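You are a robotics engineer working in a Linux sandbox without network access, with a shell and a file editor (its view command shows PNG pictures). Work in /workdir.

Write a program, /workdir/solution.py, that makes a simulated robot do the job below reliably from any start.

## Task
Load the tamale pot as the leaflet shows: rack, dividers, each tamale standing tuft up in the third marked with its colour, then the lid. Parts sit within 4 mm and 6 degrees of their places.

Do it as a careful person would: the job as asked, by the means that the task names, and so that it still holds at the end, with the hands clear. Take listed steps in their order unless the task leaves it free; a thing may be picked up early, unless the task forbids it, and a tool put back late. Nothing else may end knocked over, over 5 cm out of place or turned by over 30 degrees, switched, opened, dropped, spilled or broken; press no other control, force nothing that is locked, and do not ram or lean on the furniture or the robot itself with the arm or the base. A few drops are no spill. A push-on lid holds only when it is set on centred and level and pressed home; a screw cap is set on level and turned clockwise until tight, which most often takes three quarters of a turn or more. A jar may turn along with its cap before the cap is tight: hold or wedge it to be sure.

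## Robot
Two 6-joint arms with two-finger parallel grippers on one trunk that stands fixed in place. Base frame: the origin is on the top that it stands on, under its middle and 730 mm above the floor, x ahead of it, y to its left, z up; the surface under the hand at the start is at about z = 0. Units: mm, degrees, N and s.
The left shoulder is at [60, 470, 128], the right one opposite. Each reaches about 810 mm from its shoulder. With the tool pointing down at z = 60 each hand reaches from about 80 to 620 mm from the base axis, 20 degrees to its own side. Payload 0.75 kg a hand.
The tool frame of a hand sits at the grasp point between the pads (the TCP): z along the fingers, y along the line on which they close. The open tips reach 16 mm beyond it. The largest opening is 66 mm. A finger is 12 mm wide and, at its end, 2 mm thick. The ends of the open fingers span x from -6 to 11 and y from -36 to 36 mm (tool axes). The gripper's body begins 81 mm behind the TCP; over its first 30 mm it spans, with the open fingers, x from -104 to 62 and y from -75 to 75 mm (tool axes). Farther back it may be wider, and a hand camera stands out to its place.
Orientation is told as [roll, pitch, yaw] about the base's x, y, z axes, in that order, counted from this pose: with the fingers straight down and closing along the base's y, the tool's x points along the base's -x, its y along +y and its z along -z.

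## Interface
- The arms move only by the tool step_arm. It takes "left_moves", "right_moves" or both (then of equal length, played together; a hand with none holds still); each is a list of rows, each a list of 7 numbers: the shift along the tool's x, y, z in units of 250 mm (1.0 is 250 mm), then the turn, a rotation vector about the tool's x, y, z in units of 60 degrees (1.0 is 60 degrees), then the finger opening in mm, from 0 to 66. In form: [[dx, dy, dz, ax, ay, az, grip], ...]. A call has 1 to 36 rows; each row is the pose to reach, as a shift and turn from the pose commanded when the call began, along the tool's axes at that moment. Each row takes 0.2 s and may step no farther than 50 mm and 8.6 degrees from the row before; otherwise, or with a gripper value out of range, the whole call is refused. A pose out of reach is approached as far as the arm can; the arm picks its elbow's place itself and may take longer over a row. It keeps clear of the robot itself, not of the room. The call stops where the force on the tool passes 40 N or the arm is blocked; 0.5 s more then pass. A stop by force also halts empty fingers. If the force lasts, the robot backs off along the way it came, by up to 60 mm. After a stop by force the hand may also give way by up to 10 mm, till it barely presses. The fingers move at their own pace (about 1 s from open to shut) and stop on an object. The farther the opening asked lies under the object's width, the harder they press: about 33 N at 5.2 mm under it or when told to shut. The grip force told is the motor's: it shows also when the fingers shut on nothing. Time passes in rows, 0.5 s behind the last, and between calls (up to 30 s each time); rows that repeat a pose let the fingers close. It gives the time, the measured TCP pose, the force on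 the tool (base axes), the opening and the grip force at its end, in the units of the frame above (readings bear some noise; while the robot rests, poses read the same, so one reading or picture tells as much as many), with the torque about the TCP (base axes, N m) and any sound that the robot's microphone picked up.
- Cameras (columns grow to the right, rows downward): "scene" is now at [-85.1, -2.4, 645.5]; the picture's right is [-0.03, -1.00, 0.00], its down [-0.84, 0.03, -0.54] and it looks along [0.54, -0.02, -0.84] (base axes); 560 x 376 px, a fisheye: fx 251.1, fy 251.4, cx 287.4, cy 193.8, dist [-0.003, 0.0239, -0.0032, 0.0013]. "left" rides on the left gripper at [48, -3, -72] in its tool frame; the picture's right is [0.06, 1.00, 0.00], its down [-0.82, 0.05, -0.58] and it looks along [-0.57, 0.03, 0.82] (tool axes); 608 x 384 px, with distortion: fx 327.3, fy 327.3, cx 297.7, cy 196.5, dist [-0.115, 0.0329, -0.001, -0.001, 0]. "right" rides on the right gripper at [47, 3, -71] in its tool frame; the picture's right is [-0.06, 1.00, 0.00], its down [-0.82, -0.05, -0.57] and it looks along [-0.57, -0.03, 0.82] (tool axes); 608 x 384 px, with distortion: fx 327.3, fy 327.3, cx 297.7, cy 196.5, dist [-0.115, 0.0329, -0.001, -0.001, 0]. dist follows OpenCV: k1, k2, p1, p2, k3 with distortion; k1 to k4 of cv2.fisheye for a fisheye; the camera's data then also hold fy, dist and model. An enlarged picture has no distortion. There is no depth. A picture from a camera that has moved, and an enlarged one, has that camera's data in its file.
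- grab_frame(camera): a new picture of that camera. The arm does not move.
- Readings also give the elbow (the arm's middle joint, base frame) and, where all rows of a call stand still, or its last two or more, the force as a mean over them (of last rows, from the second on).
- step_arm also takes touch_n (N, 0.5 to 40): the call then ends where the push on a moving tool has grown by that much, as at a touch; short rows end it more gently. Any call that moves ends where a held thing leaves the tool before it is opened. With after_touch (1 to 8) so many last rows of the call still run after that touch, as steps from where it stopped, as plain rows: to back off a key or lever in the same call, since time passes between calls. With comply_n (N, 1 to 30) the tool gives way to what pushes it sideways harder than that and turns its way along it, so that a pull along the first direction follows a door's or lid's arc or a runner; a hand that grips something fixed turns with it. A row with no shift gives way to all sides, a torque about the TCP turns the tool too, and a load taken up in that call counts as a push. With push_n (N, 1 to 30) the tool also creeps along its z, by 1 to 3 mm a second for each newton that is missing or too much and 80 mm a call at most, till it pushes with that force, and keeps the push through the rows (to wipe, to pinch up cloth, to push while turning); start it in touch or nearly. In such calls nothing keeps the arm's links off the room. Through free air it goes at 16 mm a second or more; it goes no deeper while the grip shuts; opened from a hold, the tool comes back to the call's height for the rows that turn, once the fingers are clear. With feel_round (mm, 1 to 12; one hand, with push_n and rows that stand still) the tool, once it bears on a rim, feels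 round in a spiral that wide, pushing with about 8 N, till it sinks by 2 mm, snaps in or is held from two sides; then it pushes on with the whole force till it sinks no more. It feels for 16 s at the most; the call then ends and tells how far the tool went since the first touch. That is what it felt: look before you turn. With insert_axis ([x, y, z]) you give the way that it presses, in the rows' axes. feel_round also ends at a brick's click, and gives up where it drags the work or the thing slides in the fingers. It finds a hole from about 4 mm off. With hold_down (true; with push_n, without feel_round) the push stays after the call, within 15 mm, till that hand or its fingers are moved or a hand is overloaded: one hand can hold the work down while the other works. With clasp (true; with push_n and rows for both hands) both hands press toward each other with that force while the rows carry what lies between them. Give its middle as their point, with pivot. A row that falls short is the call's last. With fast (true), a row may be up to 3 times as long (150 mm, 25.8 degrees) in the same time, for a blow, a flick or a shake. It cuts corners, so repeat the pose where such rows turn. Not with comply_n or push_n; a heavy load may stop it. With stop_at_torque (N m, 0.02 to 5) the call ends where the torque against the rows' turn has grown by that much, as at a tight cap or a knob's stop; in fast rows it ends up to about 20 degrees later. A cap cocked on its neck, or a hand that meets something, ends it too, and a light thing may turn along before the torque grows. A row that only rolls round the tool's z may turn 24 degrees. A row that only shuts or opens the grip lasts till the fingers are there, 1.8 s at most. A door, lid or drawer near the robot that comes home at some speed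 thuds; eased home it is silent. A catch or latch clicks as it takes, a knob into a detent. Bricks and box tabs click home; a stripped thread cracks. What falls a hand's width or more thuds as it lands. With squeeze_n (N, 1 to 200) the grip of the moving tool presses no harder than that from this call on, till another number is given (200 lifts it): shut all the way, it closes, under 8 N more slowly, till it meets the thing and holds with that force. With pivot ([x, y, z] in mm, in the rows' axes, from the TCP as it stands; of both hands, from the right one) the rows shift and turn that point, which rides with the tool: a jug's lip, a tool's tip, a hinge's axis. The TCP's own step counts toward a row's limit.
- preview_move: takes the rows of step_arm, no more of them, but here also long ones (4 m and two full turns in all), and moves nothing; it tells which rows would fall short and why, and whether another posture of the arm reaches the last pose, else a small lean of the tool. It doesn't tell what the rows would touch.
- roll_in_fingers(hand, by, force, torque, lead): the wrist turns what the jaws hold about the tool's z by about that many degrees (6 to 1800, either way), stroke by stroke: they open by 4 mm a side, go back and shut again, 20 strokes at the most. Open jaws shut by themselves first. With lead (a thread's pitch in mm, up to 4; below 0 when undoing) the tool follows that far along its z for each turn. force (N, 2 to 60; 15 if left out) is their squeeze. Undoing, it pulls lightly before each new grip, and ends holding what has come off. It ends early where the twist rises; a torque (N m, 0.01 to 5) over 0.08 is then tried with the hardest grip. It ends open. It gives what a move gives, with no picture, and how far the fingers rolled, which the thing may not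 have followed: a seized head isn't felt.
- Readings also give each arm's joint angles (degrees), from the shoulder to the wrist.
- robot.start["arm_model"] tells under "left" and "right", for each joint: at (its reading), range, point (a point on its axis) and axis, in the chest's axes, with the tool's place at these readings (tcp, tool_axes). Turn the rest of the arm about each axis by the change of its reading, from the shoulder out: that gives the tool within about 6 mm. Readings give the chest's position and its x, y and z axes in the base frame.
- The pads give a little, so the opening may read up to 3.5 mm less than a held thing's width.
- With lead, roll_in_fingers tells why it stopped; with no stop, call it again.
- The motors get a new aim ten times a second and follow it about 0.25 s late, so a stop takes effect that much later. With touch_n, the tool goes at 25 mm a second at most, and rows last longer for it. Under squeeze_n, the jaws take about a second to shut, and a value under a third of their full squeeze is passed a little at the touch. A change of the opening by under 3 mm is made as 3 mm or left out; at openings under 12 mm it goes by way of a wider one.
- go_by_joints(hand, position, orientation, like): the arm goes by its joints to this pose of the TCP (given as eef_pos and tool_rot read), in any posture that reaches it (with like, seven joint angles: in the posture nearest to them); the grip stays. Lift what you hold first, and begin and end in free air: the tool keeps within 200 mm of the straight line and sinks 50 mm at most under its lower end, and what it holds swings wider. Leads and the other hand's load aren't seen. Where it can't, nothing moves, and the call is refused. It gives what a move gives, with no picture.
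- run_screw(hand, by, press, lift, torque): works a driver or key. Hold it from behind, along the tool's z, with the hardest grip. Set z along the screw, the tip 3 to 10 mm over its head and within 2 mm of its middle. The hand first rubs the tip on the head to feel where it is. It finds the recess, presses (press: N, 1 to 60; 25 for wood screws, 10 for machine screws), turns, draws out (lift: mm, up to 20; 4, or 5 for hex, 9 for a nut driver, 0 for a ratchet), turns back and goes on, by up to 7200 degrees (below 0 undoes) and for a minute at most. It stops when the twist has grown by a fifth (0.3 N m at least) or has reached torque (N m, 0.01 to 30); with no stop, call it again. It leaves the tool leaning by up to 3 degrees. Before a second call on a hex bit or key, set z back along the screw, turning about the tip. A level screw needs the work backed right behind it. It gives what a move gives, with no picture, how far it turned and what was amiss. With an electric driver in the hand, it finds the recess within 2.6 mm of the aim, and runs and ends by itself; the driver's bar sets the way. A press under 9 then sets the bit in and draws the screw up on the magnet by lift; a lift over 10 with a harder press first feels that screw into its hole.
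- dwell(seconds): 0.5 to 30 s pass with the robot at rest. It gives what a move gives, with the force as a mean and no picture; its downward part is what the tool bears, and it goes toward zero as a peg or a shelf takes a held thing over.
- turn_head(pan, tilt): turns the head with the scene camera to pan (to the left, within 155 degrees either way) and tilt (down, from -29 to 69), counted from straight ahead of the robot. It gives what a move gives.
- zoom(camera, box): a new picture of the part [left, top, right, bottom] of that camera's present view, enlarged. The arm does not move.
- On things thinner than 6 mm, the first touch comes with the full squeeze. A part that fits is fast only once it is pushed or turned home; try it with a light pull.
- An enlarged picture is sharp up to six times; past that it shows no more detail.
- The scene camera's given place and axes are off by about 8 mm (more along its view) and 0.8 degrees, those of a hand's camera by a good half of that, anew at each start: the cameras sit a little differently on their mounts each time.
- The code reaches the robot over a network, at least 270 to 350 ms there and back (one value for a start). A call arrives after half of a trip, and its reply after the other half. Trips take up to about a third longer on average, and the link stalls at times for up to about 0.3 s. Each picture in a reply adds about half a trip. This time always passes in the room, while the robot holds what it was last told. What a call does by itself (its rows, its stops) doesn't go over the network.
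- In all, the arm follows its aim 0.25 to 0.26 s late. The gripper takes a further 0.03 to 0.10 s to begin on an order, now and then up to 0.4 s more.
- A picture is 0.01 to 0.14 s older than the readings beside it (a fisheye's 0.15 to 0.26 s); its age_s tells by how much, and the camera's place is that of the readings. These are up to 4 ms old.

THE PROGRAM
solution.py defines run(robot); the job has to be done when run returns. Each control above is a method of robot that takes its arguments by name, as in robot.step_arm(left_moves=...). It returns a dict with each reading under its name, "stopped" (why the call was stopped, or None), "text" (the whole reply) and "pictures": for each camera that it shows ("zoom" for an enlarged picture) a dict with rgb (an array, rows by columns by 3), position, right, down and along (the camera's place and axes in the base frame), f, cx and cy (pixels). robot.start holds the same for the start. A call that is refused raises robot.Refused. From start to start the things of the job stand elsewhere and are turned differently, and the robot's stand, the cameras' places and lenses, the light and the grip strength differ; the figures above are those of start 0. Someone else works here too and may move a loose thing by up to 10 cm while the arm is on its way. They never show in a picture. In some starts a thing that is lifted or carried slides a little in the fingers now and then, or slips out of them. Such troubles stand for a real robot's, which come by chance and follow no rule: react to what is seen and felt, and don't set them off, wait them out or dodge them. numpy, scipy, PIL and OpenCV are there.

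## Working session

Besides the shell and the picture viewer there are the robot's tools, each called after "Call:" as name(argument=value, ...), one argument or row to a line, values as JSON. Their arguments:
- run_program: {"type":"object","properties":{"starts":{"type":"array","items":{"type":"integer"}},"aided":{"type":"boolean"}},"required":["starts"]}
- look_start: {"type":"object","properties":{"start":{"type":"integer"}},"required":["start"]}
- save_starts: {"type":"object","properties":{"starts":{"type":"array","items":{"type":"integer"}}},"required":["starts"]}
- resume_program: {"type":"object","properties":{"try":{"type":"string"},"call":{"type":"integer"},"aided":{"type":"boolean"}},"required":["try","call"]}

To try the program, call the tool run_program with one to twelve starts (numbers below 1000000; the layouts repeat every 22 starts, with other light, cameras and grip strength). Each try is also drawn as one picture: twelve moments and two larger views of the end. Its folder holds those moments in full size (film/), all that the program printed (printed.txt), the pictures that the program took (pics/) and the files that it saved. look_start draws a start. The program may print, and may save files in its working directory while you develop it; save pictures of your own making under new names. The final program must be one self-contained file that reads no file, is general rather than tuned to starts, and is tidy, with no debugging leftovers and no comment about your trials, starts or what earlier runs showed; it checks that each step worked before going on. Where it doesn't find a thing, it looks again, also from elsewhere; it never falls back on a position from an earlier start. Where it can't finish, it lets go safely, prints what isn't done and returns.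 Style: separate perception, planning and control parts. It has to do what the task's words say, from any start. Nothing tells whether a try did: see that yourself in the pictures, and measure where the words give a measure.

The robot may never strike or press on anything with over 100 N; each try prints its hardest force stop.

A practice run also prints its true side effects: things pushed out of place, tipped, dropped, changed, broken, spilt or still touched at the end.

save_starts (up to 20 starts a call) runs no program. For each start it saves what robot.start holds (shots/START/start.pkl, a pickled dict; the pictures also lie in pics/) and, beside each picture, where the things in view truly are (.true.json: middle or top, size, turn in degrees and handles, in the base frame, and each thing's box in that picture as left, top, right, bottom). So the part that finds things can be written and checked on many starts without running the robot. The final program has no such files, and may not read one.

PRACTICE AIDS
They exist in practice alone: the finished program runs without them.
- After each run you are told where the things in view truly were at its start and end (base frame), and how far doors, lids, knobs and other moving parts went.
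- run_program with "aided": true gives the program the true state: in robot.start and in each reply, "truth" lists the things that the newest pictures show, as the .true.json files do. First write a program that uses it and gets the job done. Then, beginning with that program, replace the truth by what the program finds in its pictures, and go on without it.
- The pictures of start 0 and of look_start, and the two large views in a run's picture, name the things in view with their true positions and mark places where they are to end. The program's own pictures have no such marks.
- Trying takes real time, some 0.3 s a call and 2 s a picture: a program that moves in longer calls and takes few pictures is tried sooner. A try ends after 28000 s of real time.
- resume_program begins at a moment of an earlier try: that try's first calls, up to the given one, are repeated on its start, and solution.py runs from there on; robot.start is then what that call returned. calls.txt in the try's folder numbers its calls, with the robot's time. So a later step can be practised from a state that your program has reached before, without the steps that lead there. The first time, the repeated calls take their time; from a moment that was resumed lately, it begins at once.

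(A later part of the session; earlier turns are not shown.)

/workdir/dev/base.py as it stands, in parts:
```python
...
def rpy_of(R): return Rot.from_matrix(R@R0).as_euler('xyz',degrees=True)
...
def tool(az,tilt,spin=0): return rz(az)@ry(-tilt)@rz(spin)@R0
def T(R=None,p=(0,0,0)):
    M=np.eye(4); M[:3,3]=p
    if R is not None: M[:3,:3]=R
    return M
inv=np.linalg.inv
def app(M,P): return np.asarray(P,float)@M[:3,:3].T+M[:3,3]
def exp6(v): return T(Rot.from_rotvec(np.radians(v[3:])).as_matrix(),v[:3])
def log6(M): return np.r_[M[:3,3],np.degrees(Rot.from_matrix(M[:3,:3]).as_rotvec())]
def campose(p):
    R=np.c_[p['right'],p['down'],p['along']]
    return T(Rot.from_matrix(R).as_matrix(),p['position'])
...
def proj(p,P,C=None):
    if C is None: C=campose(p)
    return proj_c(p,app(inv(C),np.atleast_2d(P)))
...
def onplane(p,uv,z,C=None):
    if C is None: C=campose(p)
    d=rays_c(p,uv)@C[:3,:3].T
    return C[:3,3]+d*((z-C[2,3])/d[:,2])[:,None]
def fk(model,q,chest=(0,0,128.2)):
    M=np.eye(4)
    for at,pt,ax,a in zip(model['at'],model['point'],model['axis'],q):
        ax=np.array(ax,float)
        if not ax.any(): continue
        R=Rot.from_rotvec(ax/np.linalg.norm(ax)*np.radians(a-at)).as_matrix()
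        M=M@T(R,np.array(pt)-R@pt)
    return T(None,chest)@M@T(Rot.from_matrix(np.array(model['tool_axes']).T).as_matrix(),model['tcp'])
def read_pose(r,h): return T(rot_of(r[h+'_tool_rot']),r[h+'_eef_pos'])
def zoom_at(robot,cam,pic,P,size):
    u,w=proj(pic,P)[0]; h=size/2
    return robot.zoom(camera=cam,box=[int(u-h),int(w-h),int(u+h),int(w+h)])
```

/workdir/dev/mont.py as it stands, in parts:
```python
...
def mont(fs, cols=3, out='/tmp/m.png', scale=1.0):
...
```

View /tmp/m.png

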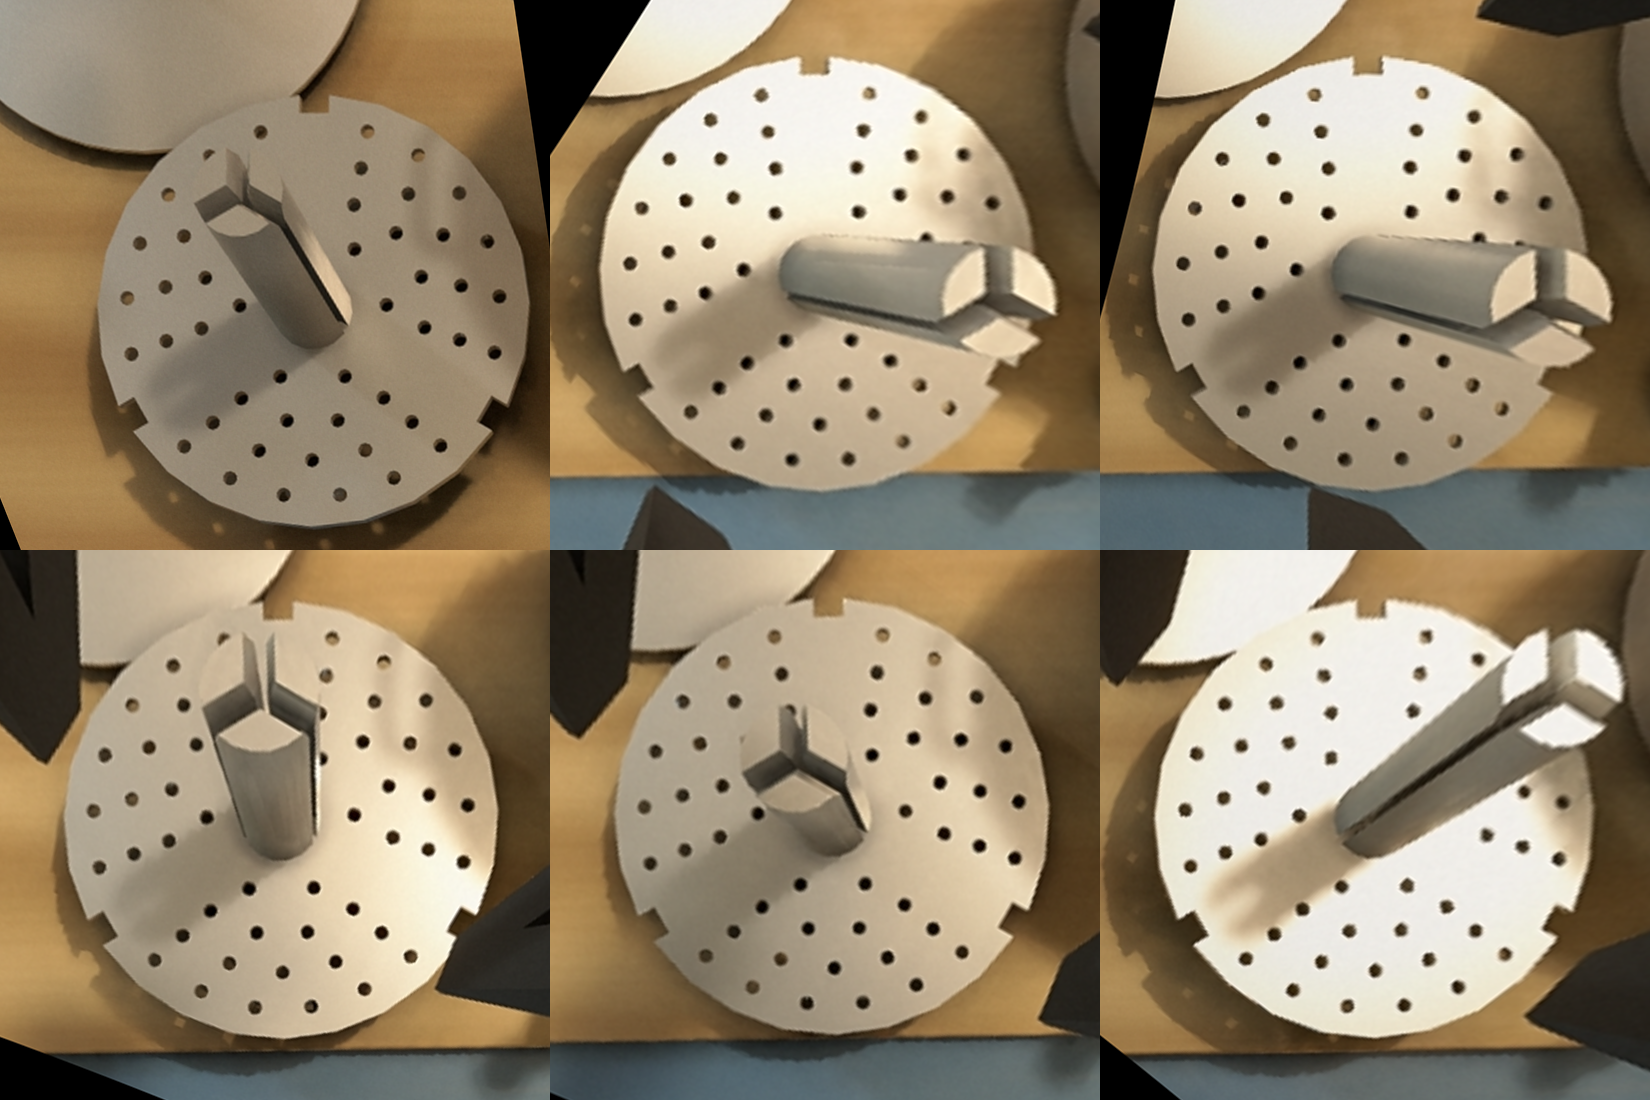

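```bash
cd /workdir; cat > dev/t2.py <<'EOF'
import sys; sys.path.insert(0,'dev')
from base import *; from mont import mont
from scipy.spatial import cKDTree
from scipy import ndimage as ndi
def rectify(p,c,z,half,s,C=None):
    g=np.arange(-half,half,1/s); Y,X=np.meshgrid(-g,-g)
    uv=proj(p,np.c_[X.ravel()+c[0],Y.ravel()+c[1],np.full(X.size,z)],C).astype(np.float32).reshape(*X.shape,2)
    return cv2.remap(p['rgb'],uv[...,0],uv[...,1],cv2.INTER_CUBIC),uv
def holes(p,c,z,C=None):
    im,uv=rectify(p,c,z,130,2.5,C)
    g=np.log(im[...,2].astype(np.float32)+25)
    cl=cv2.morphologyEx(cv2.GaussianBlur(g,(0,0),1),cv2.MORPH_CLOSE,cv2.getStructuringElement(cv2.MORPH_ELLIPSE,(21,21)))
    d=cl-cv2.GaussianBlur(g,(0,0),1)
    n,lab,st,cen=cv2.connectedComponentsWithStats((d>0.18).astype(np.uint8))
    out=[]
    for i in range(1,n):
        x,y,w,h,a=st[i]
        if 60<a<300 and 0.7<w/h<1.4 and a>0.62*w*h:
            out.append([ndi.map_coordinates(uv[...,k],[[cen[i,1]],[cen[i,0]]],order=1)[0] for k in (0,1)])
    return np.array(out)
def pattern(par):
    P=[]
    for k in range(3):
        for r,n,st in zip(par[:4],(2,4,5,6),par[4:]):
            for j in range(n):
                a=np.radians(60+120*k+(j-(n-1)/2)*st); P.append([r*np.cos(a),r*np.sin(a),0])
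    return np.array(P)
if __name__=='__main__':
  res={}
  for run in ('runs/006_start1','runs/006_start2'):
    L=pickle.load(open(run+'/log.pkl','rb'))
    par=np.array([30,46,61,75,52,26,21,17.3]); ZD=35
    obs=[]
    for v in L['views']:
        p=v['pic']; H=holes(p,(249,213),ZD)
        if len(H)<15: continue
        W=onplane(p,H,ZD)[:,:2]; P=pattern(par)[:,:2]
        best=None
        for dx in range(-40,41,3):
            for dy in range(-40,41,3):
                d,_=cKDTree(P+[249+dx,213+dy]).query(W); sc=np.exp(-d**2/12).sum()
                if best is None or sc>best[0]: best=(sc,dx,dy)
        d,j=cKDTree(P+[249+best[1],213+best[2]]).query(W); ok=d<4
        C=campose(p); P3=pattern(par)+[249,213,ZD]
        for it in range(3):
            x=least_squares(lambda x:(proj(p,P3[j[ok]],C@exp6(x))-H[ok]).ravel(),np.zeros(6),loss='soft_l1').x; C=C@exp6(x)
            d,j=cKDTree(proj(p,P3,C)).query(H); ok=d<2.5
        obs.append([v,C,H[ok],j[ok]])
    def f(x):
        pr=np.r_[x[:3],76,x[3:7]]; P3=pattern(pr)+[249,213,ZD]
        return np.concatenate([(proj(o[0]['pic'],P3[o[3]],o[1]@exp6(x[7+6*i:13+6*i]))-o[2]).ravel() for i,o in enumerate(obs)])
    s=least_squares(f,np.r_[par[:3],par[4:],np.zeros(6*len(obs))],loss='soft_l1',f_scale=0.3)
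    print(len(obs),s.x[:7].round(2),np.std(s.fun))
    for i,o in enumerate(obs):
        o[1]=o[1]@exp6(s.x[7+6*i:13+6*i])
    res[run]=obs
  pickle.dump(res,open('/tmp/obs.pkl','wb'))
  for o in res['runs/006_start1'][:14]:
        C0=campose(o[0]['pic']); print(len(o[2]),np.round(o[0]['r']['left_joint angles'])[[0,1,3,4,5,6]],(o[1][:3,3]-C0[:3,3]).round(1),log6(inv(C0)@o[1])[3:].round(2))
EOF
python3 dev/t2.py
```

```text
36 [30.   45.99 60.99 52.08 26.01 20.8  17.33] 0.09367395714315423
36 [29.95 45.97 60.99 52.29 26.05 20.82 17.33] 0.11899167199673277
45 [ 28. -32. 116.   8.  81. -98.] [ 2.7 -3.1 -0.2] [ 0.07 -0.78  0.5 ]
45 [ 36. -22. 115.   5.  80. -72.] [ 2.6 -2.3 -0.9] [ 0.31 -0.78  0.46]
46 [ 67.   0.  98.  -2. 100.  41.] [ 1.3  1.8 -0.1] [ 0.92 -0.52  0.83]
48 [ 62.  10.  76.   3. 119.  33.] [ 1.8  1.8 -0.1] [ 0.99 -0.61  0.91]
43 [ 44. -39. 125.   6.  86.   1.] [ 1.4  0.5 -0.8] [ 0.78 -0.58  0.64]
43 [ 72.  27.  55.  -2. 125.  65.] [-0.4  2.4  0. ] [ 0.74 -0.33  1.04]
46 [ 63. -23. 105.   0.  97.  49.] [ 0.2  1.4 -0.8] [ 0.84 -0.29  0.86]
46 [ 73. -23. 119. -10.  74.  75.] [-0.3  1.  -1.5] [ 0.68 -0.06  0.89]
45 [ 42. -19. 106.   1.  92. -65.] [ 2.6 -1.5 -1.2] [ 0.26 -0.8   0.5 ]
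46 [ 63.  -8. 101.  -1.  87.  96.] [-1.3  0.9 -1.1] [0.69 0.01 1.03]
50 [ 49.  10.  80.   3. 114. -16.] [ 2.1  0.3 -1.2] [ 0.75 -0.77  0.66]
45 [ 67. -27. 121.  -4.  76.  64.] [-0.1  0.9 -1.1] [ 0.78 -0.13  0.86]
44 [ 79.  -9. 101.  -7.  84. 115.] [-1.2  1.  -1.6] [0.54 0.07 1.  ]
46 [ 44.  -1.  90.   0.  96. -82.] [ 1.8 -2.6 -1.5] [ 0.18 -0.78  0.53]
```

```bash
cd /workdir; cat > dev/t3.py <<'EOF'
import sys; sys.path.insert(0,'dev')
from base import *
res=pickle.load(open('/tmp/obs.pkl','rb'))
J=[0,1,3,4,5,6]
def frames(model,q):
    M=np.eye(4); out=[]
    for at,pt,ax,a in zip(model['at'],model['point'],model['axis'],q):
        ax=np.array(ax,float)
        if not ax.any(): continue
        out.append((app(M,pt),M[:3,:3]@ax))
        R=Rot.from_rotvec(ax/np.linalg.norm(ax)*np.radians(a-at)).as_matrix()
        M=M@T(R,np.array(pt)-R@pt)
    return out,app(M,model['tcp'])
def grav(model,q):
    F,tcp=frames(model,q)
    pts=[(F[1][0]+F[2][0])/2,(F[2][0]+F[4][0])/2,F[4][0],F[4][0]*0.55+tcp*0.45]; ms=[1.4,1.0,0.4,0.8]; first=[1,2,3,5]
    return np.array([sum(np.cross((p-o)/1000,[0,0,-9.81*m])@a for p,m,k in zip(pts,ms,first) if j<=k) for j,(o,a) in enumerate(F)])
for run,obs in res.items():
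    L=pickle.load(open(run+'/log.pkl','rb')); model=L['start']['arm_model']['left']
    CAM=inv(read_pose(L['start'],'left'))@campose(L['start']['pictures']['left'])
    Q=np.array([o[0]['r']['left_joint angles'] for o in obs]); G=np.array([grav(model,q) for q in Q])
    dQ=np.sign(np.diff(np.r_[[model['at']],Q],axis=0))[:,J]
    Cr=[campose(o[0]['pic']) for o in obs]
    for name,use in [('mount',(0,0,0,0)),('off',(1,0,0,0)),('off+comp',(1,1,0,0)),('off+comp+back',(1,1,1,0)),('all',(1,1,1,1))]:
        def f(x):
            out=[]
            for i,o in enumerate(obs):
                q=Q[i].copy(); q[J]+=use[0]*x[9:15]+use[1]*x[15:21]*G[i]+use[2]*x[21:27]*dQ[i]+use[3]*x[27:33]*np.tanh(G[i]/0.1)
                C=fk(model,q)@inv(fk(model,Q[i]))@Cr[i]@exp6(x[:6]); C[:3,3]+=x[6:9]
                e=log6(inv(C)@o[1]); 
                # error at the target rather than at the camera
                pt=app(inv(o[1]),[249,213,35]); out.append(np.r_[app(inv(C),[249,213,35])-pt,e[3:]*3])
            return np.r_[np.concatenate(out),x[:3]/10,x[3:6],x[6:8]*1,x[8]/10,x[9:]*0.3]
        s=least_squares(f,np.zeros(33)); e=s.fun[:6*len(obs)].reshape(-1,6)/[1,1,1,3,3,3]
        print(run,name,'rms',e.std(0).round(2)); 
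        if name in('off','all'): print('   mount',s.x[:6].round(2),'shift',s.x[6:9].round(1),'off',s.x[9:15].round(2),'comp',s.x[15:21].round(2),'back',s.x[21:27].round(2),'gb',s.x[27:].round(2))
    print('G range',G.min(0).round(2),G.max(0).round(2))
EOF
python3 dev/t3.py
```

```text
runs/006_start1 mount rms [0.34 0.43 0.42 0.34 0.27 0.17]
runs/006_start1 off rms [0.14 0.17 0.14 0.06 0.08 0.02]
   mount [ 1.84 -0.61  1.12  0.4   0.06  0.11] shift [ 0.2 -0.5 -0.8] off [-0.03  0.22 -0.39  0.31  0.56 -0.83] comp [0. 0. 0. 0. 0. 0.] back [0. 0. 0. 0. 0. 0.] gb [0. 0. 0. 0. 0. 0.]
runs/006_start1 off+comp rms [0.13 0.15 0.13 0.07 0.08 0.02]
runs/006_start1 off+comp+back rms [0.13 0.15 0.13 0.07 0.07 0.02]
runs/006_start1 all rms [0.13 0.15 0.13 0.07 0.07 0.02]
   mount [ 1.83 -0.76  1.42  0.4   0.06  0.11] shift [ 0.  -0.4 -0.5] off [-0.04  0.15 -0.37  0.31  0.58 -0.84] comp [-0.   -0.01  0.06  0.05  0.04 -0.  ] back [0. 0. 0. 0. 0. 0.] gb [ 0.    0.15 -0.37  0.02 -0.02 -0.01]
G range [ 0.    0.93  4.63 -0.2  -0.32 -0.  ] [0.   9.97 5.2  0.11 0.2  0.  ]
runs/006_start2 mount rms [3.84 4.73 3.84 3.24 1.8  1.17]
runs/006_start2 off rms [0.19 0.18 0.19 0.15 0.08 0.06]
   mount [ 4.02 -4.25 -8.24  0.28  0.02 -0.1 ] shift [1.3 1.  0.2] off [-1.64 -0.02 -0.13  4.13  0.72  0.27] comp [0. 0. 0. 0. 0. 0.] back [0. 0. 0. 0. 0. 0.] gb [0. 0. 0. 0. 0. 0.]
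runs/006_start2 off+comp rms [0.19 0.18 0.19 0.15 0.08 0.06]
runs/006_start2 off+comp+back rms [0.2  0.17 0.18 0.15 0.08 0.06]
runs/006_start2 all rms [0.19 0.17 0.19 0.15 0.08 0.06]
   mount [ 4.03 -3.61 -9.    0.28  0.01 -0.09] shift [ 1.1  1.2 -0.9] off [-1.65  0.04 -0.08  4.14  0.72  0.27] comp [-0.   -0.01 -0.   -0.1  -0.23 -0.  ] back [0.01 0.01 0.   0.   0.01 0.01] gb [-0.    0.04 -0.08 -0.03 -0.   -0.  ]
G range [ 0.    0.97  4.63 -0.2  -0.32 -0.  ] [0.   9.99 5.2  0.11 0.2  0.  ]
```

```bash
cd /workdir; cat >> dev/base.py <<'EOF'
JJ=[0,1,3,4,5,6]
def ikn(model,M,q0):
    q=np.array(q0,float)
    for _ in range(20):
        F=fk(model,q); e=log6(inv(F)@M)
        if np.abs(e).max()<1e-4: break
        Jm=np.array([log6(inv(F)@fk(model,q+0.01*np.eye(7)[j]))/0.01 for j in JJ]).T
        q[JJ]+=np.clip(np.linalg.solve(Jm,e),-20,20)
    return q
def frames(model,q):
    M=np.eye(4); out=[]
    for at,pt,ax,a in zip(model['at'],model['point'],model['axis'],q):
        ax=np.array(ax,float)
        if not ax.any(): continue
        out.append((app(M,pt),M[:3,:3]@ax))
        R=Rot.from_rotvec(ax/np.linalg.norm(ax)*np.radians(a-at)).as_matrix()
        M=M@T(R,np.array(pt)-R@pt)
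    return out,app(M,model['tcp'])
def grav(model,q):
    F,tcp=frames(model,q)
    pts=[(F[1][0]+F[2][0])/2,(F[2][0]+F[4][0])/2,F[4][0],F[4][0]*0.55+tcp*0.45]; ms=[1.4,1.0,0.4,0.8]; first=[1,2,3,5]
    return np.array([sum(np.cross((p-o)/1000,[0,0,-9.81*m])@a for p,m,k in zip(pts,ms,first) if j<=k) for j,(o,a) in enumerate(F)])
EOF
python3 - <<'EOF'
import sys; sys.path.insert(0,'dev')
from base import *
np.set_printoptions(suppress=True,linewidth=200)
for run in ('runs/006_start1','runs/006_start2'):
    L=pickle.load(open(run+'/log.pkl','rb')); model=L['start']['arm_model']['left']
    prev=np.array(model['at'])
    for v in L['views'][:14]:
        q=np.array(v['r']['left_joint angles']); qc=ikn(model,v['cmd'],q); qr=ikn(model,read_pose(v['r'],'left'),q)
        print((qr-qc)[JJ].round(2),(qc-prev)[JJ].round(0),grav(model,q)[1:5].round(1),np.round(v['r']['left_wrist_force'],1)); prev=qc
    print()
EOF
```

```text
[-0.24  0.51  0.19 -0.02  0.24  0.05] [ 28. -29.  29.   8. -16. -98.] [ 2.1  5.2 -0.1  0.2] [ 3.  -1.4  2.8]
[-0.22  0.04  0.92  0.15  0.12 -0.58] [ 8. 10. -2. -3. -1. 27.] [ 3.5  5.1 -0.1  0.1] [-1.8  2.3 -1.5]
[-0.17  0.12  0.85  0.24 -0.36 -0.18] [ 31.  22. -18.  -7.  20. 112.] [ 6.5  4.7  0.  -0.2] [-0.8  4.  -1.6]
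[ 0.18  0.27  0.73 -0.17 -0.32  0.24] [ -5.  10. -22.   6.  19.  -8.] [ 7.9  4.7 -0.  -0.3] [-3.8  5.6 -2.2]
[-0.14  0.42  0.19  0.01  0.19 -0.04] [-18. -49.  50.   3. -34. -33.] [ 1.1  5.1 -0.1  0.1] [ 2.1 -2.2  2.6]
[-0.14  0.32  0.71  0.16 -0.24 -0.47] [ 28.  65. -70.  -9.  40.  65.] [10.   4.6  0.  -0.3] [-2.   7.9 -2.8]
[ 0.17  0.88 -0.09 -0.17  0.4   0.17] [ -9. -50.  51.   3. -29. -16.] [ 3.2  5.  -0.   0. ] [ 2.1 -3.2  3. ]
[-0.21  0.24  0.01  0.11  0.38 -0.03] [ 10.   1.  14. -10. -23.  26.] [3.3 5.1 0.1 0.1] [0.1 0.7 3.2]
[ 0.36  0.03  0.92 -0.36 -0.27  0.23] [ -32.    4.  -14.   11.   19. -141.] [ 3.8  5.  -0.   0. ] [-4.   1.8 -2.2]
[-0.12  0.11  0.85  0.06  0.06 -0.18] [ 22.  11.  -5.  -2.  -6. 161.] [5.5 5.  0.  0. ] [-0.9  3.8 -1.9]
[ 0.13  0.21  0.69 -0.13 -0.35  0.27] [ -14.   18.  -21.    4.   27. -112.] [ 7.9  4.7 -0.  -0.3] [-3.6  3.7 -0.8]
[-0.15  0.9  -0.01  0.23  0.35 -0.32] [ 19. -38.  42.  -7. -39.  81.] [2.8 5.1 0.  0.1] [ 1.7 -3.8  2. ]
[-0.06  0.35  0.55 -0.01  0.02 -0.14] [ 11.  18. -21.  -3.   9.  51.] [5.4 5.  0.1 0. ] [-0.5  2.3 -1.5]
[ 0.1   0.11  0.89 -0.16 -0.44 -0.07] [ -35.    8.  -11.    7.   13. -198.] [ 6.5  4.9 -0.  -0.1] [-2.2  2.6 -2.1]

[-0.23  0.51  0.21 -0.05  0.13 -0.15] [ 28. -13.  25.   8. -28. -97.] [ 2.1  5.2 -0.1  0.2] [ 2.2 -2.1  2.4]
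[-0.07 -0.07  0.84 -0.18  0.14  0.02] [ 8. 11. -2. -3. -1. 27.] [ 3.5  5.1 -0.1  0.1] [-1.9  1.1 -1.3]
[-0.25  0.3   0.64  0.23 -0.05 -0.21] [ 30.  22. -18.  -7.  20. 111.] [ 6.5  4.7  0.  -0.2] [-1.5  4.3 -3.2]
[ 0.11  0.21  0.78 -0.15 -0.35  0.09] [ -5.  10. -22.   6.  19.  -8.] [ 7.9  4.7 -0.  -0.3] [-2.7  4.6 -2.6]
[ 0.38  0.57 -0.08 -0.37  0.34  0.62] [-18. -49.  50.   3. -34. -33.] [ 1.1  5.1 -0.1  0.1] [ 0.9 -1.3  2.4]
[-0.16  0.34  0.82  0.21 -0.28 -0.28] [ 28.  65. -71.  -9.  40.  65.] [10.   4.6  0.  -0.3] [-3.2  8.2 -3.9]
[ 0.08  0.9  -0.06 -0.1   0.43  0.09] [ -9. -50.  51.   3. -29. -16.] [ 3.2  5.  -0.   0. ] [ 1.2 -3.   2.7]
[ 0.05  0.22  0.11 -0.07  0.15 -0.02] [ 10.   1.  14. -10. -23.  26.] [3.4 5.1 0.1 0.1] [ 0.3 -0.2  2.4]
[ 0.18  0.19  0.77 -0.18 -0.13  0.26] [ -32.    4.  -14.   11.   19. -140.] [ 3.9  5.  -0.   0. ] [-1.3  2.  -2.9]
[-0.24  0.28  0.67  0.18  0.26 -0.11] [ 22.  11.  -5.  -2.  -6. 161.] [5.5 5.  0.  0. ] [-2.3  3.9 -1.8]
[ 0.23  0.17  0.77 -0.21 -0.29  0.16] [ -14.   18.  -21.    4.   27. -112.] [ 7.9  4.7 -0.  -0.3] [-3.8  4.  -2.8]
[-0.16  0.71  0.1   0.17  0.23 -0.04] [ 18. -38.  42.  -7. -39.  80.] [2.7 5.1 0.  0.1] [ 1.6 -3.1  2.1]
[-0.27  0.13  0.84  0.33 -0.14 -0.53] [ 11.  18. -20.  -3.   9.  51.] [5.3 5.  0.1 0. ] [-0.7  4.1 -3.1]
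[ 0.11  0.12  0.87 -0.09 -0.22  0.35] [ -34.    8.  -11.    7.   13. -197.] [ 6.5  4.9 -0.  -0.1] [-2.7  4.2 -2. ]
```

```bash
cd /workdir; cat > dev/e2.py <<'EOF'
def run(robot):
    s=robot.start; h='right'; model=s['arm_model'][h]
    log=dict(start=s,steps=[])
    cmd=T(tool(60,25),[320,-30,250])
    robot.go_by_joints(hand=h,position=[330,-200,300],orientation=list(rpy_of(cmd[:3,:3])))
    r=robot.go_by_joints(hand=h,position=list(cmd[:3,3]),orientation=list(rpy_of(cmd[:3,:3])))
    q=ikn(model,cmd,r[h+'_joint angles'])
    def go(q,n=1,tag=''):
        nonlocal cmd
        M=fk(model,q); e=log6(inv(cmd)@M)
        r=robot.step_arm(right_moves=[[*(e[:3]/250*k/n),*(e[3:]/60*k/n),30] for k in range(1,n+1)])
        cmd=M; log['steps'].append((tag,q.copy(),r)); return r
    go(q)
    u=np.array([1,1,0,1,1,1,1.])
    for d,n in [(0.15,10),(-0.15,14),(0.15,10),(-0.6,4),(0.6,4)]:
        for i in range(n): q=q+d*u; go(q,1,str(d))
        log['steps'].append(('dwell',q.copy(),robot.dwell(seconds=3)))
    M=fk(model,q)
    for dz in [-10]*6+[10]*6:
        M=T(None,[0,0,dz])@M; q=ikn(model,M,q); go(q,2,'z')
    pickle.dump(log,open('log.pkl','wb'))
EOF
cat dev/base.py dev/e2.py > solution.py
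```

```text
(no output)
```

Call:
run_program(
  starts=[3],
)

```text
start 3: the program ran to its end; ended at 88 s after 62 calls; force stops 0; side effects: none; picture: runs/007_start3/film.png
truly, at the start (base frame, mm): steaming rack middle [198.0, 280.0, 61.0], turned 177.0 degrees; divider middle [447.0, -170.0, 58.0], turned 0.0 degrees; divider middle [447.0, -240.0, 58.0], turned 0.0 degrees; divider middle [447.0, -310.0, 58.0], turned 0.0 degrees; green tamale middle [79.0, -55.0, 19.0], turned 89.0 degrees; green tamale middle [160.0, 45.0, 59.0], turned -142.0 degrees; green tamale middle [81.0, -162.0, 50.0], turned -66.0 degrees; red tamale middle [249.0, -376.0, 59.0], turned 91.0 degrees; red tamale middle [478.0, -118.0, 59.0], turned -14.0 degrees; red tamale middle [359.0, -252.0, 59.0], turned -100.0 degrees; pink tamale middle [176.0, -256.0, 59.0], turned 154.0 degrees; pink tamale middle [260.0, -263.0, 59.0], turned -62.0 degrees; pink tamale middle [458.0, -372.0, 59.0], turned -180.0 degrees; tamale pot lid middle [498.0, 351.0, 31.0], turned 0.0 degrees; milk fudge middle [230.0, 701.0, 9.0], turned 176.0 degrees; coconut bar middle [90.0, 691.0, 9.0], turned -175.0 degrees
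truly, at the end (base frame, mm): steaming rack middle [198.0, 280.0, 61.0], turned 177.0 degrees; divider middle [447.0, -170.0, 58.0], turned 0.0 degrees; divider middle [447.0, -240.0, 58.0], turned 0.0 degrees; divider middle [447.0, -310.0, 58.0], turned 0.0 degrees; green tamale middle [79.0, -55.0, 19.0], turned 89.0 degrees; green tamale middle [160.0, 45.0, 59.0], turned -142.0 degrees; green tamale middle [81.0, -162.0, 50.0], turned -66.0 degrees; red tamale middle [249.0, -376.0, 59.0], turned 91.0 degrees; red tamale middle [478.0, -118.0, 59.0], turned -14.0 degrees; red tamale middle [359.0, -252.0, 59.0], turned -100.0 degrees; pink tamale middle [176.0, -256.0, 59.0], turned 154.0 degrees; pink tamale middle [260.0, -263.0, 59.0], turned -62.0 degrees; pink tamale middle [458.0, -372.0, 59.0], turned -180.0 degrees; tamale pot lid middle [498.0, 351.0, 31.0], turned 0.0 degrees; tamale pot middle [332.0, -2.0, 80.0], turned -90.0 degrees; steamer board middle [337.0, -2.0, 14.0], turned -90.0 degrees
```

```bash
cd /workdir; python3 - <<'EOF'
import sys,glob; sys.path.insert(0,'dev')
from base import *
np.set_printoptions(suppress=True,linewidth=200)
L=pickle.load(open(sorted(glob.glob('runs/*/log.pkl'))[-1],'rb')); model=L['start']['arm_model']['right']
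for tag,qc,r in L['steps']:
    q=np.array(r['right_joint angles']); qr=ikn(model,read_pose(r,'right'),q)
    print(tag,r['clock'],(qr-qc)[JJ].round(2),(read_pose(r,'right')[:3,3]-fk(model,qc)[:3,3]).round(1),np.round(r['right_wrist_force'],1))
EOF
```

```text
 4.8 [ 0.04  0.44  0.65 -0.07 -0.09  0.14] [-0.4 -0.5 -8.1] [0.1 0.4 1.9]
0.15 5.9 [-0.07  0.33  0.52 -0.24 -0.2   0.04] [ 1.2 -0.8 -6.1] [0.  0.2 1.3]
0.15 7.0 [-0.19  0.25  0.33 -0.13 -0.08 -0.08] [ 1.7 -1.3 -4.3] [-0.8 -0.8  0.4]
0.15 8.1 [-0.24  0.11  0.62 -0.05 -0.28 -0.13] [ 1.6 -1.8 -4.7] [1.  0.6 3. ]
0.15 9.2 [-0.09  0.06  0.65 -0.15 -0.3   0.08] [ 0.7 -1.3 -4.3] [0.6 1.9 2.4]
0.15 10.3 [-0.24  0.14  0.57 -0.02 -0.26 -0.07] [ 1.6 -1.6 -4.6] [-2.2 -2.4 -0.2]
0.15 11.6 [-0.25  0.26  0.47 -0.05 -0.34 -0.03] [ 2.1 -1.  -4.9] [-1.1 -1.7 -0.1]
0.15 12.8 [-0.04  0.37  0.28 -0.23 -0.02  0.16] [ 0.9 -0.7 -5.1] [-0.5 -1.7  0.5]
0.15 13.9 [-0.14  0.35  0.19 -0.22 -0.16  0.11] [ 2.  -0.5 -4.1] [0.3 0.4 2. ]
0.15 15.1 [-0.08  0.29  0.37 -0.27 -0.24  0.21] [ 1.5 -0.7 -4.7] [1.2 0.8 2.5]
0.15 16.1 [-0.19  0.24  0.29 -0.11 -0.17  0.01] [ 1.8 -0.9 -3.8] [0.6 1.2 2.3]
dwell 20.0 [-0.1   0.32  0.36 -0.14 -0.22  0.11] [ 1.2 -0.5 -4.9] [-0.5 -0.6  1.7]
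-0.15 21.4 [0.   0.55 0.42 0.14 0.23 0.18] [-1.  -0.8 -7.9] [-3.4 -6.2 -3.6]
-0.15 22.6 [ 0.1   0.66  0.64  0.2  -0.04  0.3 ] [-1.7  0.1 -9.9] [-2.2 -2.4 -1.3]
-0.15 23.7 [0.19 0.85 0.37 0.29 0.3  0.32] [ -2.7   0.7 -10.2] [-2.3 -3.5 -1.7]
-0.15 24.8 [0.14 0.99 0.48 0.41 0.41 0.29] [ -2.8   0.4 -12.3] [-1.1 -4.3 -2.3]
-0.15 25.9 [0.07 1.13 0.6  0.12 0.31 0.09] [ -1.3  -0.2 -14.3] [-1.  -1.8 -0.3]
-0.15 27.0 [ 0.03  1.29  0.58  0.27  0.22 -0.03] [ -1.1   0.5 -15.5] [-2.7 -2.6 -3.1]
-0.15 28.1 [0.05 1.43 0.55 0.36 0.17 0.01] [ -1.2   1.2 -16.6] [1.4 2.4 0.9]
-0.15 29.2 [ 0.04  1.58  0.6   0.51  0.33 -0.09] [ -1.7   1.1 -18.4] [ 0.4  1.7 -1. ]
-0.15 30.3 [ 0.04  1.7   0.76  0.37  0.3  -0.16] [ -1.3   0.9 -20.5] [ 1.4  1.7 -1.3]
-0.15 31.5 [ 0.1   1.85  0.38  0.29  0.58 -0.11] [ -1.2   1.5 -19.8] [ 0.3  0.8 -3.2]
-0.15 32.6 [ 0.13  1.87  0.34  0.21  0.54 -0.08] [ -1.1   1.9 -19.8] [2.8 4.6 0.7]
-0.15 33.8 [0.2  1.79 0.38 0.09 0.33 0.09] [ -1.    2.4 -19. ] [2.6 4.2 0.2]
-0.15 34.9 [0.13 1.93 0.18 0.12 0.63 0.08] [ -0.5   2.1 -19.4] [-0.2  0.2 -4. ]
-0.15 35.9 [ 0.12  1.69  0.37  0.35  0.03 -0.11] [ -0.6   3.3 -17.7] [4.2 6.7 2.4]
dwell 39.8 [ 0.04  1.66  0.27  0.38  0.17 -0.2 ] [ -0.2   2.8 -16.9] [ 3.3  5.2 -0.1]
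0.15 40.9 [-0.08  1.47  0.23  0.05 -0.06 -0.35] [  1.9   2.  -14.6] [3.1 5.5 2.1]
0.15 42.0 [-0.14  1.22  0.25 -0.14 -0.29 -0.4 ] [  2.9   1.5 -12.2] [3.2 4.7 1.4]
0.15 43.2 [-0.09  1.12  0.08 -0.05  0.05 -0.28] [  1.8   1.2 -10.6] [3.7 5.2 3.1]
0.15 44.2 [-0.24  0.9   0.26  0.18 -0.17 -0.47] [ 2.2  0.6 -9.6] [2.  3.3 0.2]
0.15 45.4 [-0.18  0.79  0.11  0.   -0.25 -0.33] [ 2.5  1.  -7.4] [1.5 2.4 2.1]
0.15 46.4 [-0.3   0.62  0.12  0.11 -0.24 -0.45] [ 2.8  0.2 -6. ] [1.3 1.9 2.2]
0.15 47.5 [-0.19  0.51  0.2   0.02 -0.25 -0.28] [ 2.   0.2 -5.5] [1.6 1.8 1.8]
0.15 48.6 [-0.23  0.37  0.44  0.1  -0.3  -0.32] [ 1.7 -0.5 -5.7] [0.8 2.2 2.2]
0.15 49.7 [-0.21  0.18  0.66  0.05 -0.59 -0.26] [ 1.6 -0.6 -5.1] [ 0.1 -0.2  1.8]
0.15 50.9 [-0.04  0.14  0.57 -0.12 -0.31 -0.09] [ 0.4 -0.7 -4.5] [-0.5 -1.3  0. ]
dwell 54.9 [-0.    0.24  0.58 -0.14 -0.23 -0.06] [ 0.1 -0.7 -5.6] [-0.2 -0.4  0.8]
-0.6 55.9 [0.04 0.84 0.84 0.19 0.52 0.03] [ -2.2  -1.7 -13.7] [-3.  -2.1 -2.1]
-0.6 57.0 [ 0.08  1.54  0.84  0.17  0.51 -0.15] [ -1.5  -0.1 -20.1] [ 0.   0.6 -2.3]
-0.6 58.1 [ 0.21  2.02  0.49 -0.16  0.56  0.37] [ -0.4   1.9 -22.3] [ 1.   2.5 -2. ]
-0.6 59.2 [ 0.07  1.73  0.81  0.35  0.09 -0.07] [ -0.5   2.5 -21.4] [ 1.5  2.3 -1. ]
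dwell 63.0 [ 0.02  1.61  0.79  0.32  0.03 -0.18] [ -0.1   2.2 -20. ] [ 2.4  2.  -1. ]
0.6 64.1 [-0.29  0.97  0.23  0.17 -0.04 -0.43] [  2.7   0.4 -10.2] [1.6 2.1 1.8]
0.6 65.2 [-0.08  0.35  0.46  0.1  -0.31 -0.06] [ 0.6  0.2 -5.7] [1.7 2.  2.2]
0.6 66.4 [-0.01 -0.25  0.97 -0.31 -0.63  0.14] [ 0.3 -1.7 -3.4] [-0.1 -0.5  0.8]
0.6 67.7 [-0.16  0.06  0.41 -0.12 -0.18 -0.12] [ 1.3 -1.3 -3. ] [-0.1 -1.7  1.3]
dwell 71.6 [-0.15  0.21  0.45 -0.08 -0.06 -0.21] [ 1.  -1.4 -4.7] [-1.  -2.4 -1.3]
z 72.9 [-0.04  0.35  0.26 -0.08  0.19 -0.19] [ 0.1 -1.  -5. ] [0.2 1.6 2.4]
z 74.2 [ 0.04  0.33  0.29 -0.12  0.18 -0.11] [-0.5 -0.9 -5. ] [1.2 2.2 2.6]
z 75.5 [ 0.01  0.34  0.16 -0.11  0.19 -0.12] [-0.2 -0.7 -4.3] [0.8 0.  2.1]
z 76.9 [ 0.07  0.45 -0.18 -0.18  0.43  0.06] [-0.2 -0.1 -3.3] [0.5 0.7 2.5]
z 78.2 [ 0.06  0.42  0.08 -0.18  0.19  0.05] [-0.3 -0.4 -4.5] [0.5 0.7 2.1]
z 79.5 [ 0.07  0.49 -0.08 -0.18  0.28  0.07] [-0.2 -0.1 -4.2] [0.5 0.1 2.5]
z 80.8 [ 0.05  0.76  0.89 -0.16 -0.36  0.03] [ -0.8  -1.4 -12. ] [-2.3 -4.1 -2.3]
z 82.1 [ 0.07  0.9   0.87 -0.12 -0.27 -0.07] [ -0.9  -1.1 -13.2] [-3.9 -3.1 -1.8]
z 83.4 [ 0.06  1.03  0.86 -0.12 -0.1  -0.08] [ -0.9  -1.2 -14.6] [-1.5 -2.7 -2.4]
z 84.8 [ 0.02  1.12  0.81 -0.1  -0.14 -0.13] [ -0.3  -0.7 -15. ] [-1.4 -2.4 -3.5]
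z 86.1 [ 0.03  1.09  1.06 -0.1  -0.15 -0.12] [ -0.6  -1.1 -16.3] [-1.  -0.3 -3.1]
z 87.4 [ 0.04  0.98  0.62 -0.11 -0.01 -0.11] [ -0.1  -0.1 -12.7] [-1.9 -3.2 -3.9]
```

```bash
cd /workdir; cat >> dev/base.py <<'EOF'
def look_pose(CAM,target,az,tilt,spin,d,at=(0,-0.2)):
    R=tool(az,tilt,spin); look=R@CAM[:3,:3]@np.array([at[0],at[1],1])
    return T(R,np.array(target)-look*d-R@CAM[:3,3])
EOF
cat > dev/e3.py <<'EOF'
def run(robot):
    s=robot.start
    log=dict(start=s,views=[])
    CAM={h:inv(read_pose(s,h))@campose(s['pictures'][h]) for h in('left','right')}
    def go(h,M):
        try: return robot.go_by_joints(hand=h,position=list(M[:3,3]),orientation=list(rpy_of(M[:3,:3])))
        except robot.Refused as e: print(e,M[:3,3])
    def view(h,M,tag,zooms=()):
        if M is not None and go(h,M) is None: return
        r=robot.dwell(seconds=0.5); p=robot.grab_frame(camera=h)['pictures'][h]; zs=[]
        for P,size in zooms:
            try: zs.append(zoom_at(robot,h,p,P,size)['pictures']['zoom'])
            except robot.Refused as e: print(e)
        log['views'].append(dict(hand=h,tag=tag,r=r,pic=p,zooms=zs))
    rack=[249,213,35]; pot=np.array([332,-2,0])
    for az,tilt,spin,d in [(-50,0,0,260),(-50,-20,70,260),(-50,-20,-70,260),(-70,15,0,300),(-30,15,40,300),(-60,20,-40,320),(-50,-30,0,250),(-20,10,-90,300),(-80,10,90,300)]:
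        M=look_pose(CAM['left'],rack,az,tilt,spin,d)
        if M[2,3]>190: view('left',M,'cal',[([249,213,100],120)] if spin==0 else [])
    rail=lambda a,z:pot+[86*np.cos(np.radians(a)),86*np.sin(np.radians(a)),z]
    for az,tilt,spin,p in [(-60,15,0,[320,20,215]),(-60,10,-60,[330,20,215]),(-60,10,60,[310,10,215]),(-60,20,0,[290,70,260]),(-60,0,0,[290,70,230]),(-60,10,60,[270,10,250]),(-60,10,-60,[350,60,250])]:
        view('left',T(tool(az,tilt,spin),p),'pot',[(rail(a,120),90) for a in (0,-120)])
    view('left',T(tool(-60,0,0),[280,250,260]),'via')
    view('left',T(tool(-30,10,0),[340,330,200]),'lid',[([420,290,30],200)])
    view('left',T(tool(-90,35,0),[420,430,100]),'lid',[([420,290,30],300)])
    view('left',T(tool(-120,45,0),[350,440,70]),'rackside',[([249,213,40],250)])
    go('left',T(tool(-90,30,0),[350,400,250]))
    view('right',T(tool(90,40,0),[257,-450,130]),'tam',[([257,-335,55],250)])
    view('right',T(tool(90,35,0),[447,-440,200]),'div',[([447,-310,58],200)])
    go('right',T(tool(90,30,0),[300,-400,300]))
    go('right',T(tool(90,90,90),[330,-100,350]))
    go('left',T(tool(-90,55,0),[330,120,330]))
    for w in (66,40,20,0):
        robot.step_arm(left_moves=[[0,0,0,0,0,0,66]]*2,right_moves=[[0,0,0,0,0,0,w]]*2)
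        view('left',None,'grip%d'%w); view('right',None,'own%d'%w)
        log['views'].append(dict(tag='scene%d'%w,pic=zoom_at(robot,'scene',s['pictures']['scene'],[330,-160,350],150)['pictures']['zoom']))
    pickle.dump(log,open('log.pkl','wb'))
EOF
cat dev/base.py dev/e3.py > solution.py
```

```text
(no output)
```

Call:
run_program(
  starts=[1],
  aided=true,
)

```text
start 1: the program ran to its end; ended at 133 s after 116 calls; force stops 0; side effects: none; picture: runs/008_start1/film.png
truly, at the start (base frame, mm): steaming rack middle [249.0, 213.0, 63.0], turned -90.0 degrees; divider middle [447.0, -170.0, 58.0], turned 0.0 degrees; divider middle [447.0, -240.0, 58.0], turned 0.0 degrees; divider middle [447.0, -310.0, 58.0], turned 0.0 degrees; green tamale middle [193.0, 55.0, 59.0], turned 25.0 degrees; green tamale middle [85.0, -97.0, 20.0], turned -89.0 degrees; green tamale middle [202.0, -473.0, 19.0], turned 0.0 degrees; red tamale middle [271.0, -179.0, 59.0], turned -20.0 degrees; red tamale middle [484.0, 81.0, 59.0], turned -4.0 degrees; red tamale middle [440.0, -376.0, 59.0], turned -53.0 degrees; pink tamale middle [64.0, -185.0, 50.0], turned -97.0 degrees; pink tamale middle [257.0, -335.0, 59.0], turned 145.0 degrees; pink tamale middle [599.0, -337.0, 19.0], turned 94.0 degrees; tamale pot lid middle [420.0, 290.0, 31.0], turned -90.0 degrees; milk fudge middle [230.0, 701.0, 9.0], turned 176.0 degrees
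truly, at the end (base frame, mm): steaming rack middle [249.0, 213.0, 63.0], turned -90.0 degrees; divider middle [447.0, -170.0, 58.0], turned 0.0 degrees; divider middle [447.0, -240.0, 58.0], turned 0.0 degrees; divider middle [447.0, -310.0, 58.0], turned 0.0 degrees; green tamale middle [193.0, 55.0, 59.0], turned 25.0 degrees; green tamale middle [85.0, -97.0, 20.0], turned -89.0 degrees; green tamale middle [202.0, -473.0, 19.0], turned 0.0 degrees; red tamale middle [271.0, -179.0, 59.0], turned -20.0 degrees; red tamale middle [484.0, 81.0, 59.0], turned -4.0 degrees; red tamale middle [440.0, -376.0, 59.0], turned -53.0 degrees; pink tamale middle [64.0, -185.0, 50.0], turned -97.0 degrees; pink tamale middle [257.0, -335.0, 59.0], turned 145.0 degrees; pink tamale middle [599.0, -337.0, 19.0], turned 94.0 degrees; tamale pot lid middle [420.0, 290.0, 31.0], turned -90.0 degrees; tamale pot middle [332.0, -2.0, 80.0], turned -90.0 degrees; steamer board middle [337.0, -2.0, 14.0], turned -90.0 degrees
-13 is not a number from 0 to 384
-30 is not a number from 0 to 384
-9 is not a number from 0 to 384
```

```bash
cd /workdir; python3 - <<'EOF'
import sys,glob; sys.path.insert(0,'dev')
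from base import *; from mont import mont
L=pickle.load(open(sorted(glob.glob('runs/*/log.pkl'))[-1],'rb'))
print([(i,v['tag'],len(v.get('zooms',[]))) for i,v in enumerate(L['views'])])
V=[v for v in L['views'] if v['tag']=='pot']
mont([V[0]['pic']['rgb'],V[1]['pic']['rgb'],V[4]['pic']['rgb']]+[z['rgb'] for v in V for z in v['zooms']][:6],3)
EOF
```

```text
[(0, 'cal', 1), (1, 'cal', 0), (2, 'cal', 0), (3, 'cal', 1), (4, 'cal', 0), (5, 'cal', 0), (6, 'cal', 1), (7, 'cal', 0), (8, 'cal', 0), (9, 'pot', 2), (10, 'pot', 1), (11, 'pot', 1), (12, 'pot', 2), (13, 'pot', 2), (14, 'pot', 2), (15, 'pot', 2), (16, 'via', 0), (17, 'lid', 1), (18, 'lid', 1), (19, 'rackside', 1), (20, 'tam', 1), (21, 'div', 0), (22, 'grip66', 0), (23, 'own66', 0), (24, 'scene66', 0), (25, 'grip40', 0), (26, 'own40', 0), (27, 'scene40', 0), (28, 'grip20', 0), (29, 'own20', 0), (30, 'scene20', 0), (31, 'grip0', 0), (32, 'own0', 0), (33, 'scene0', 0)]
```

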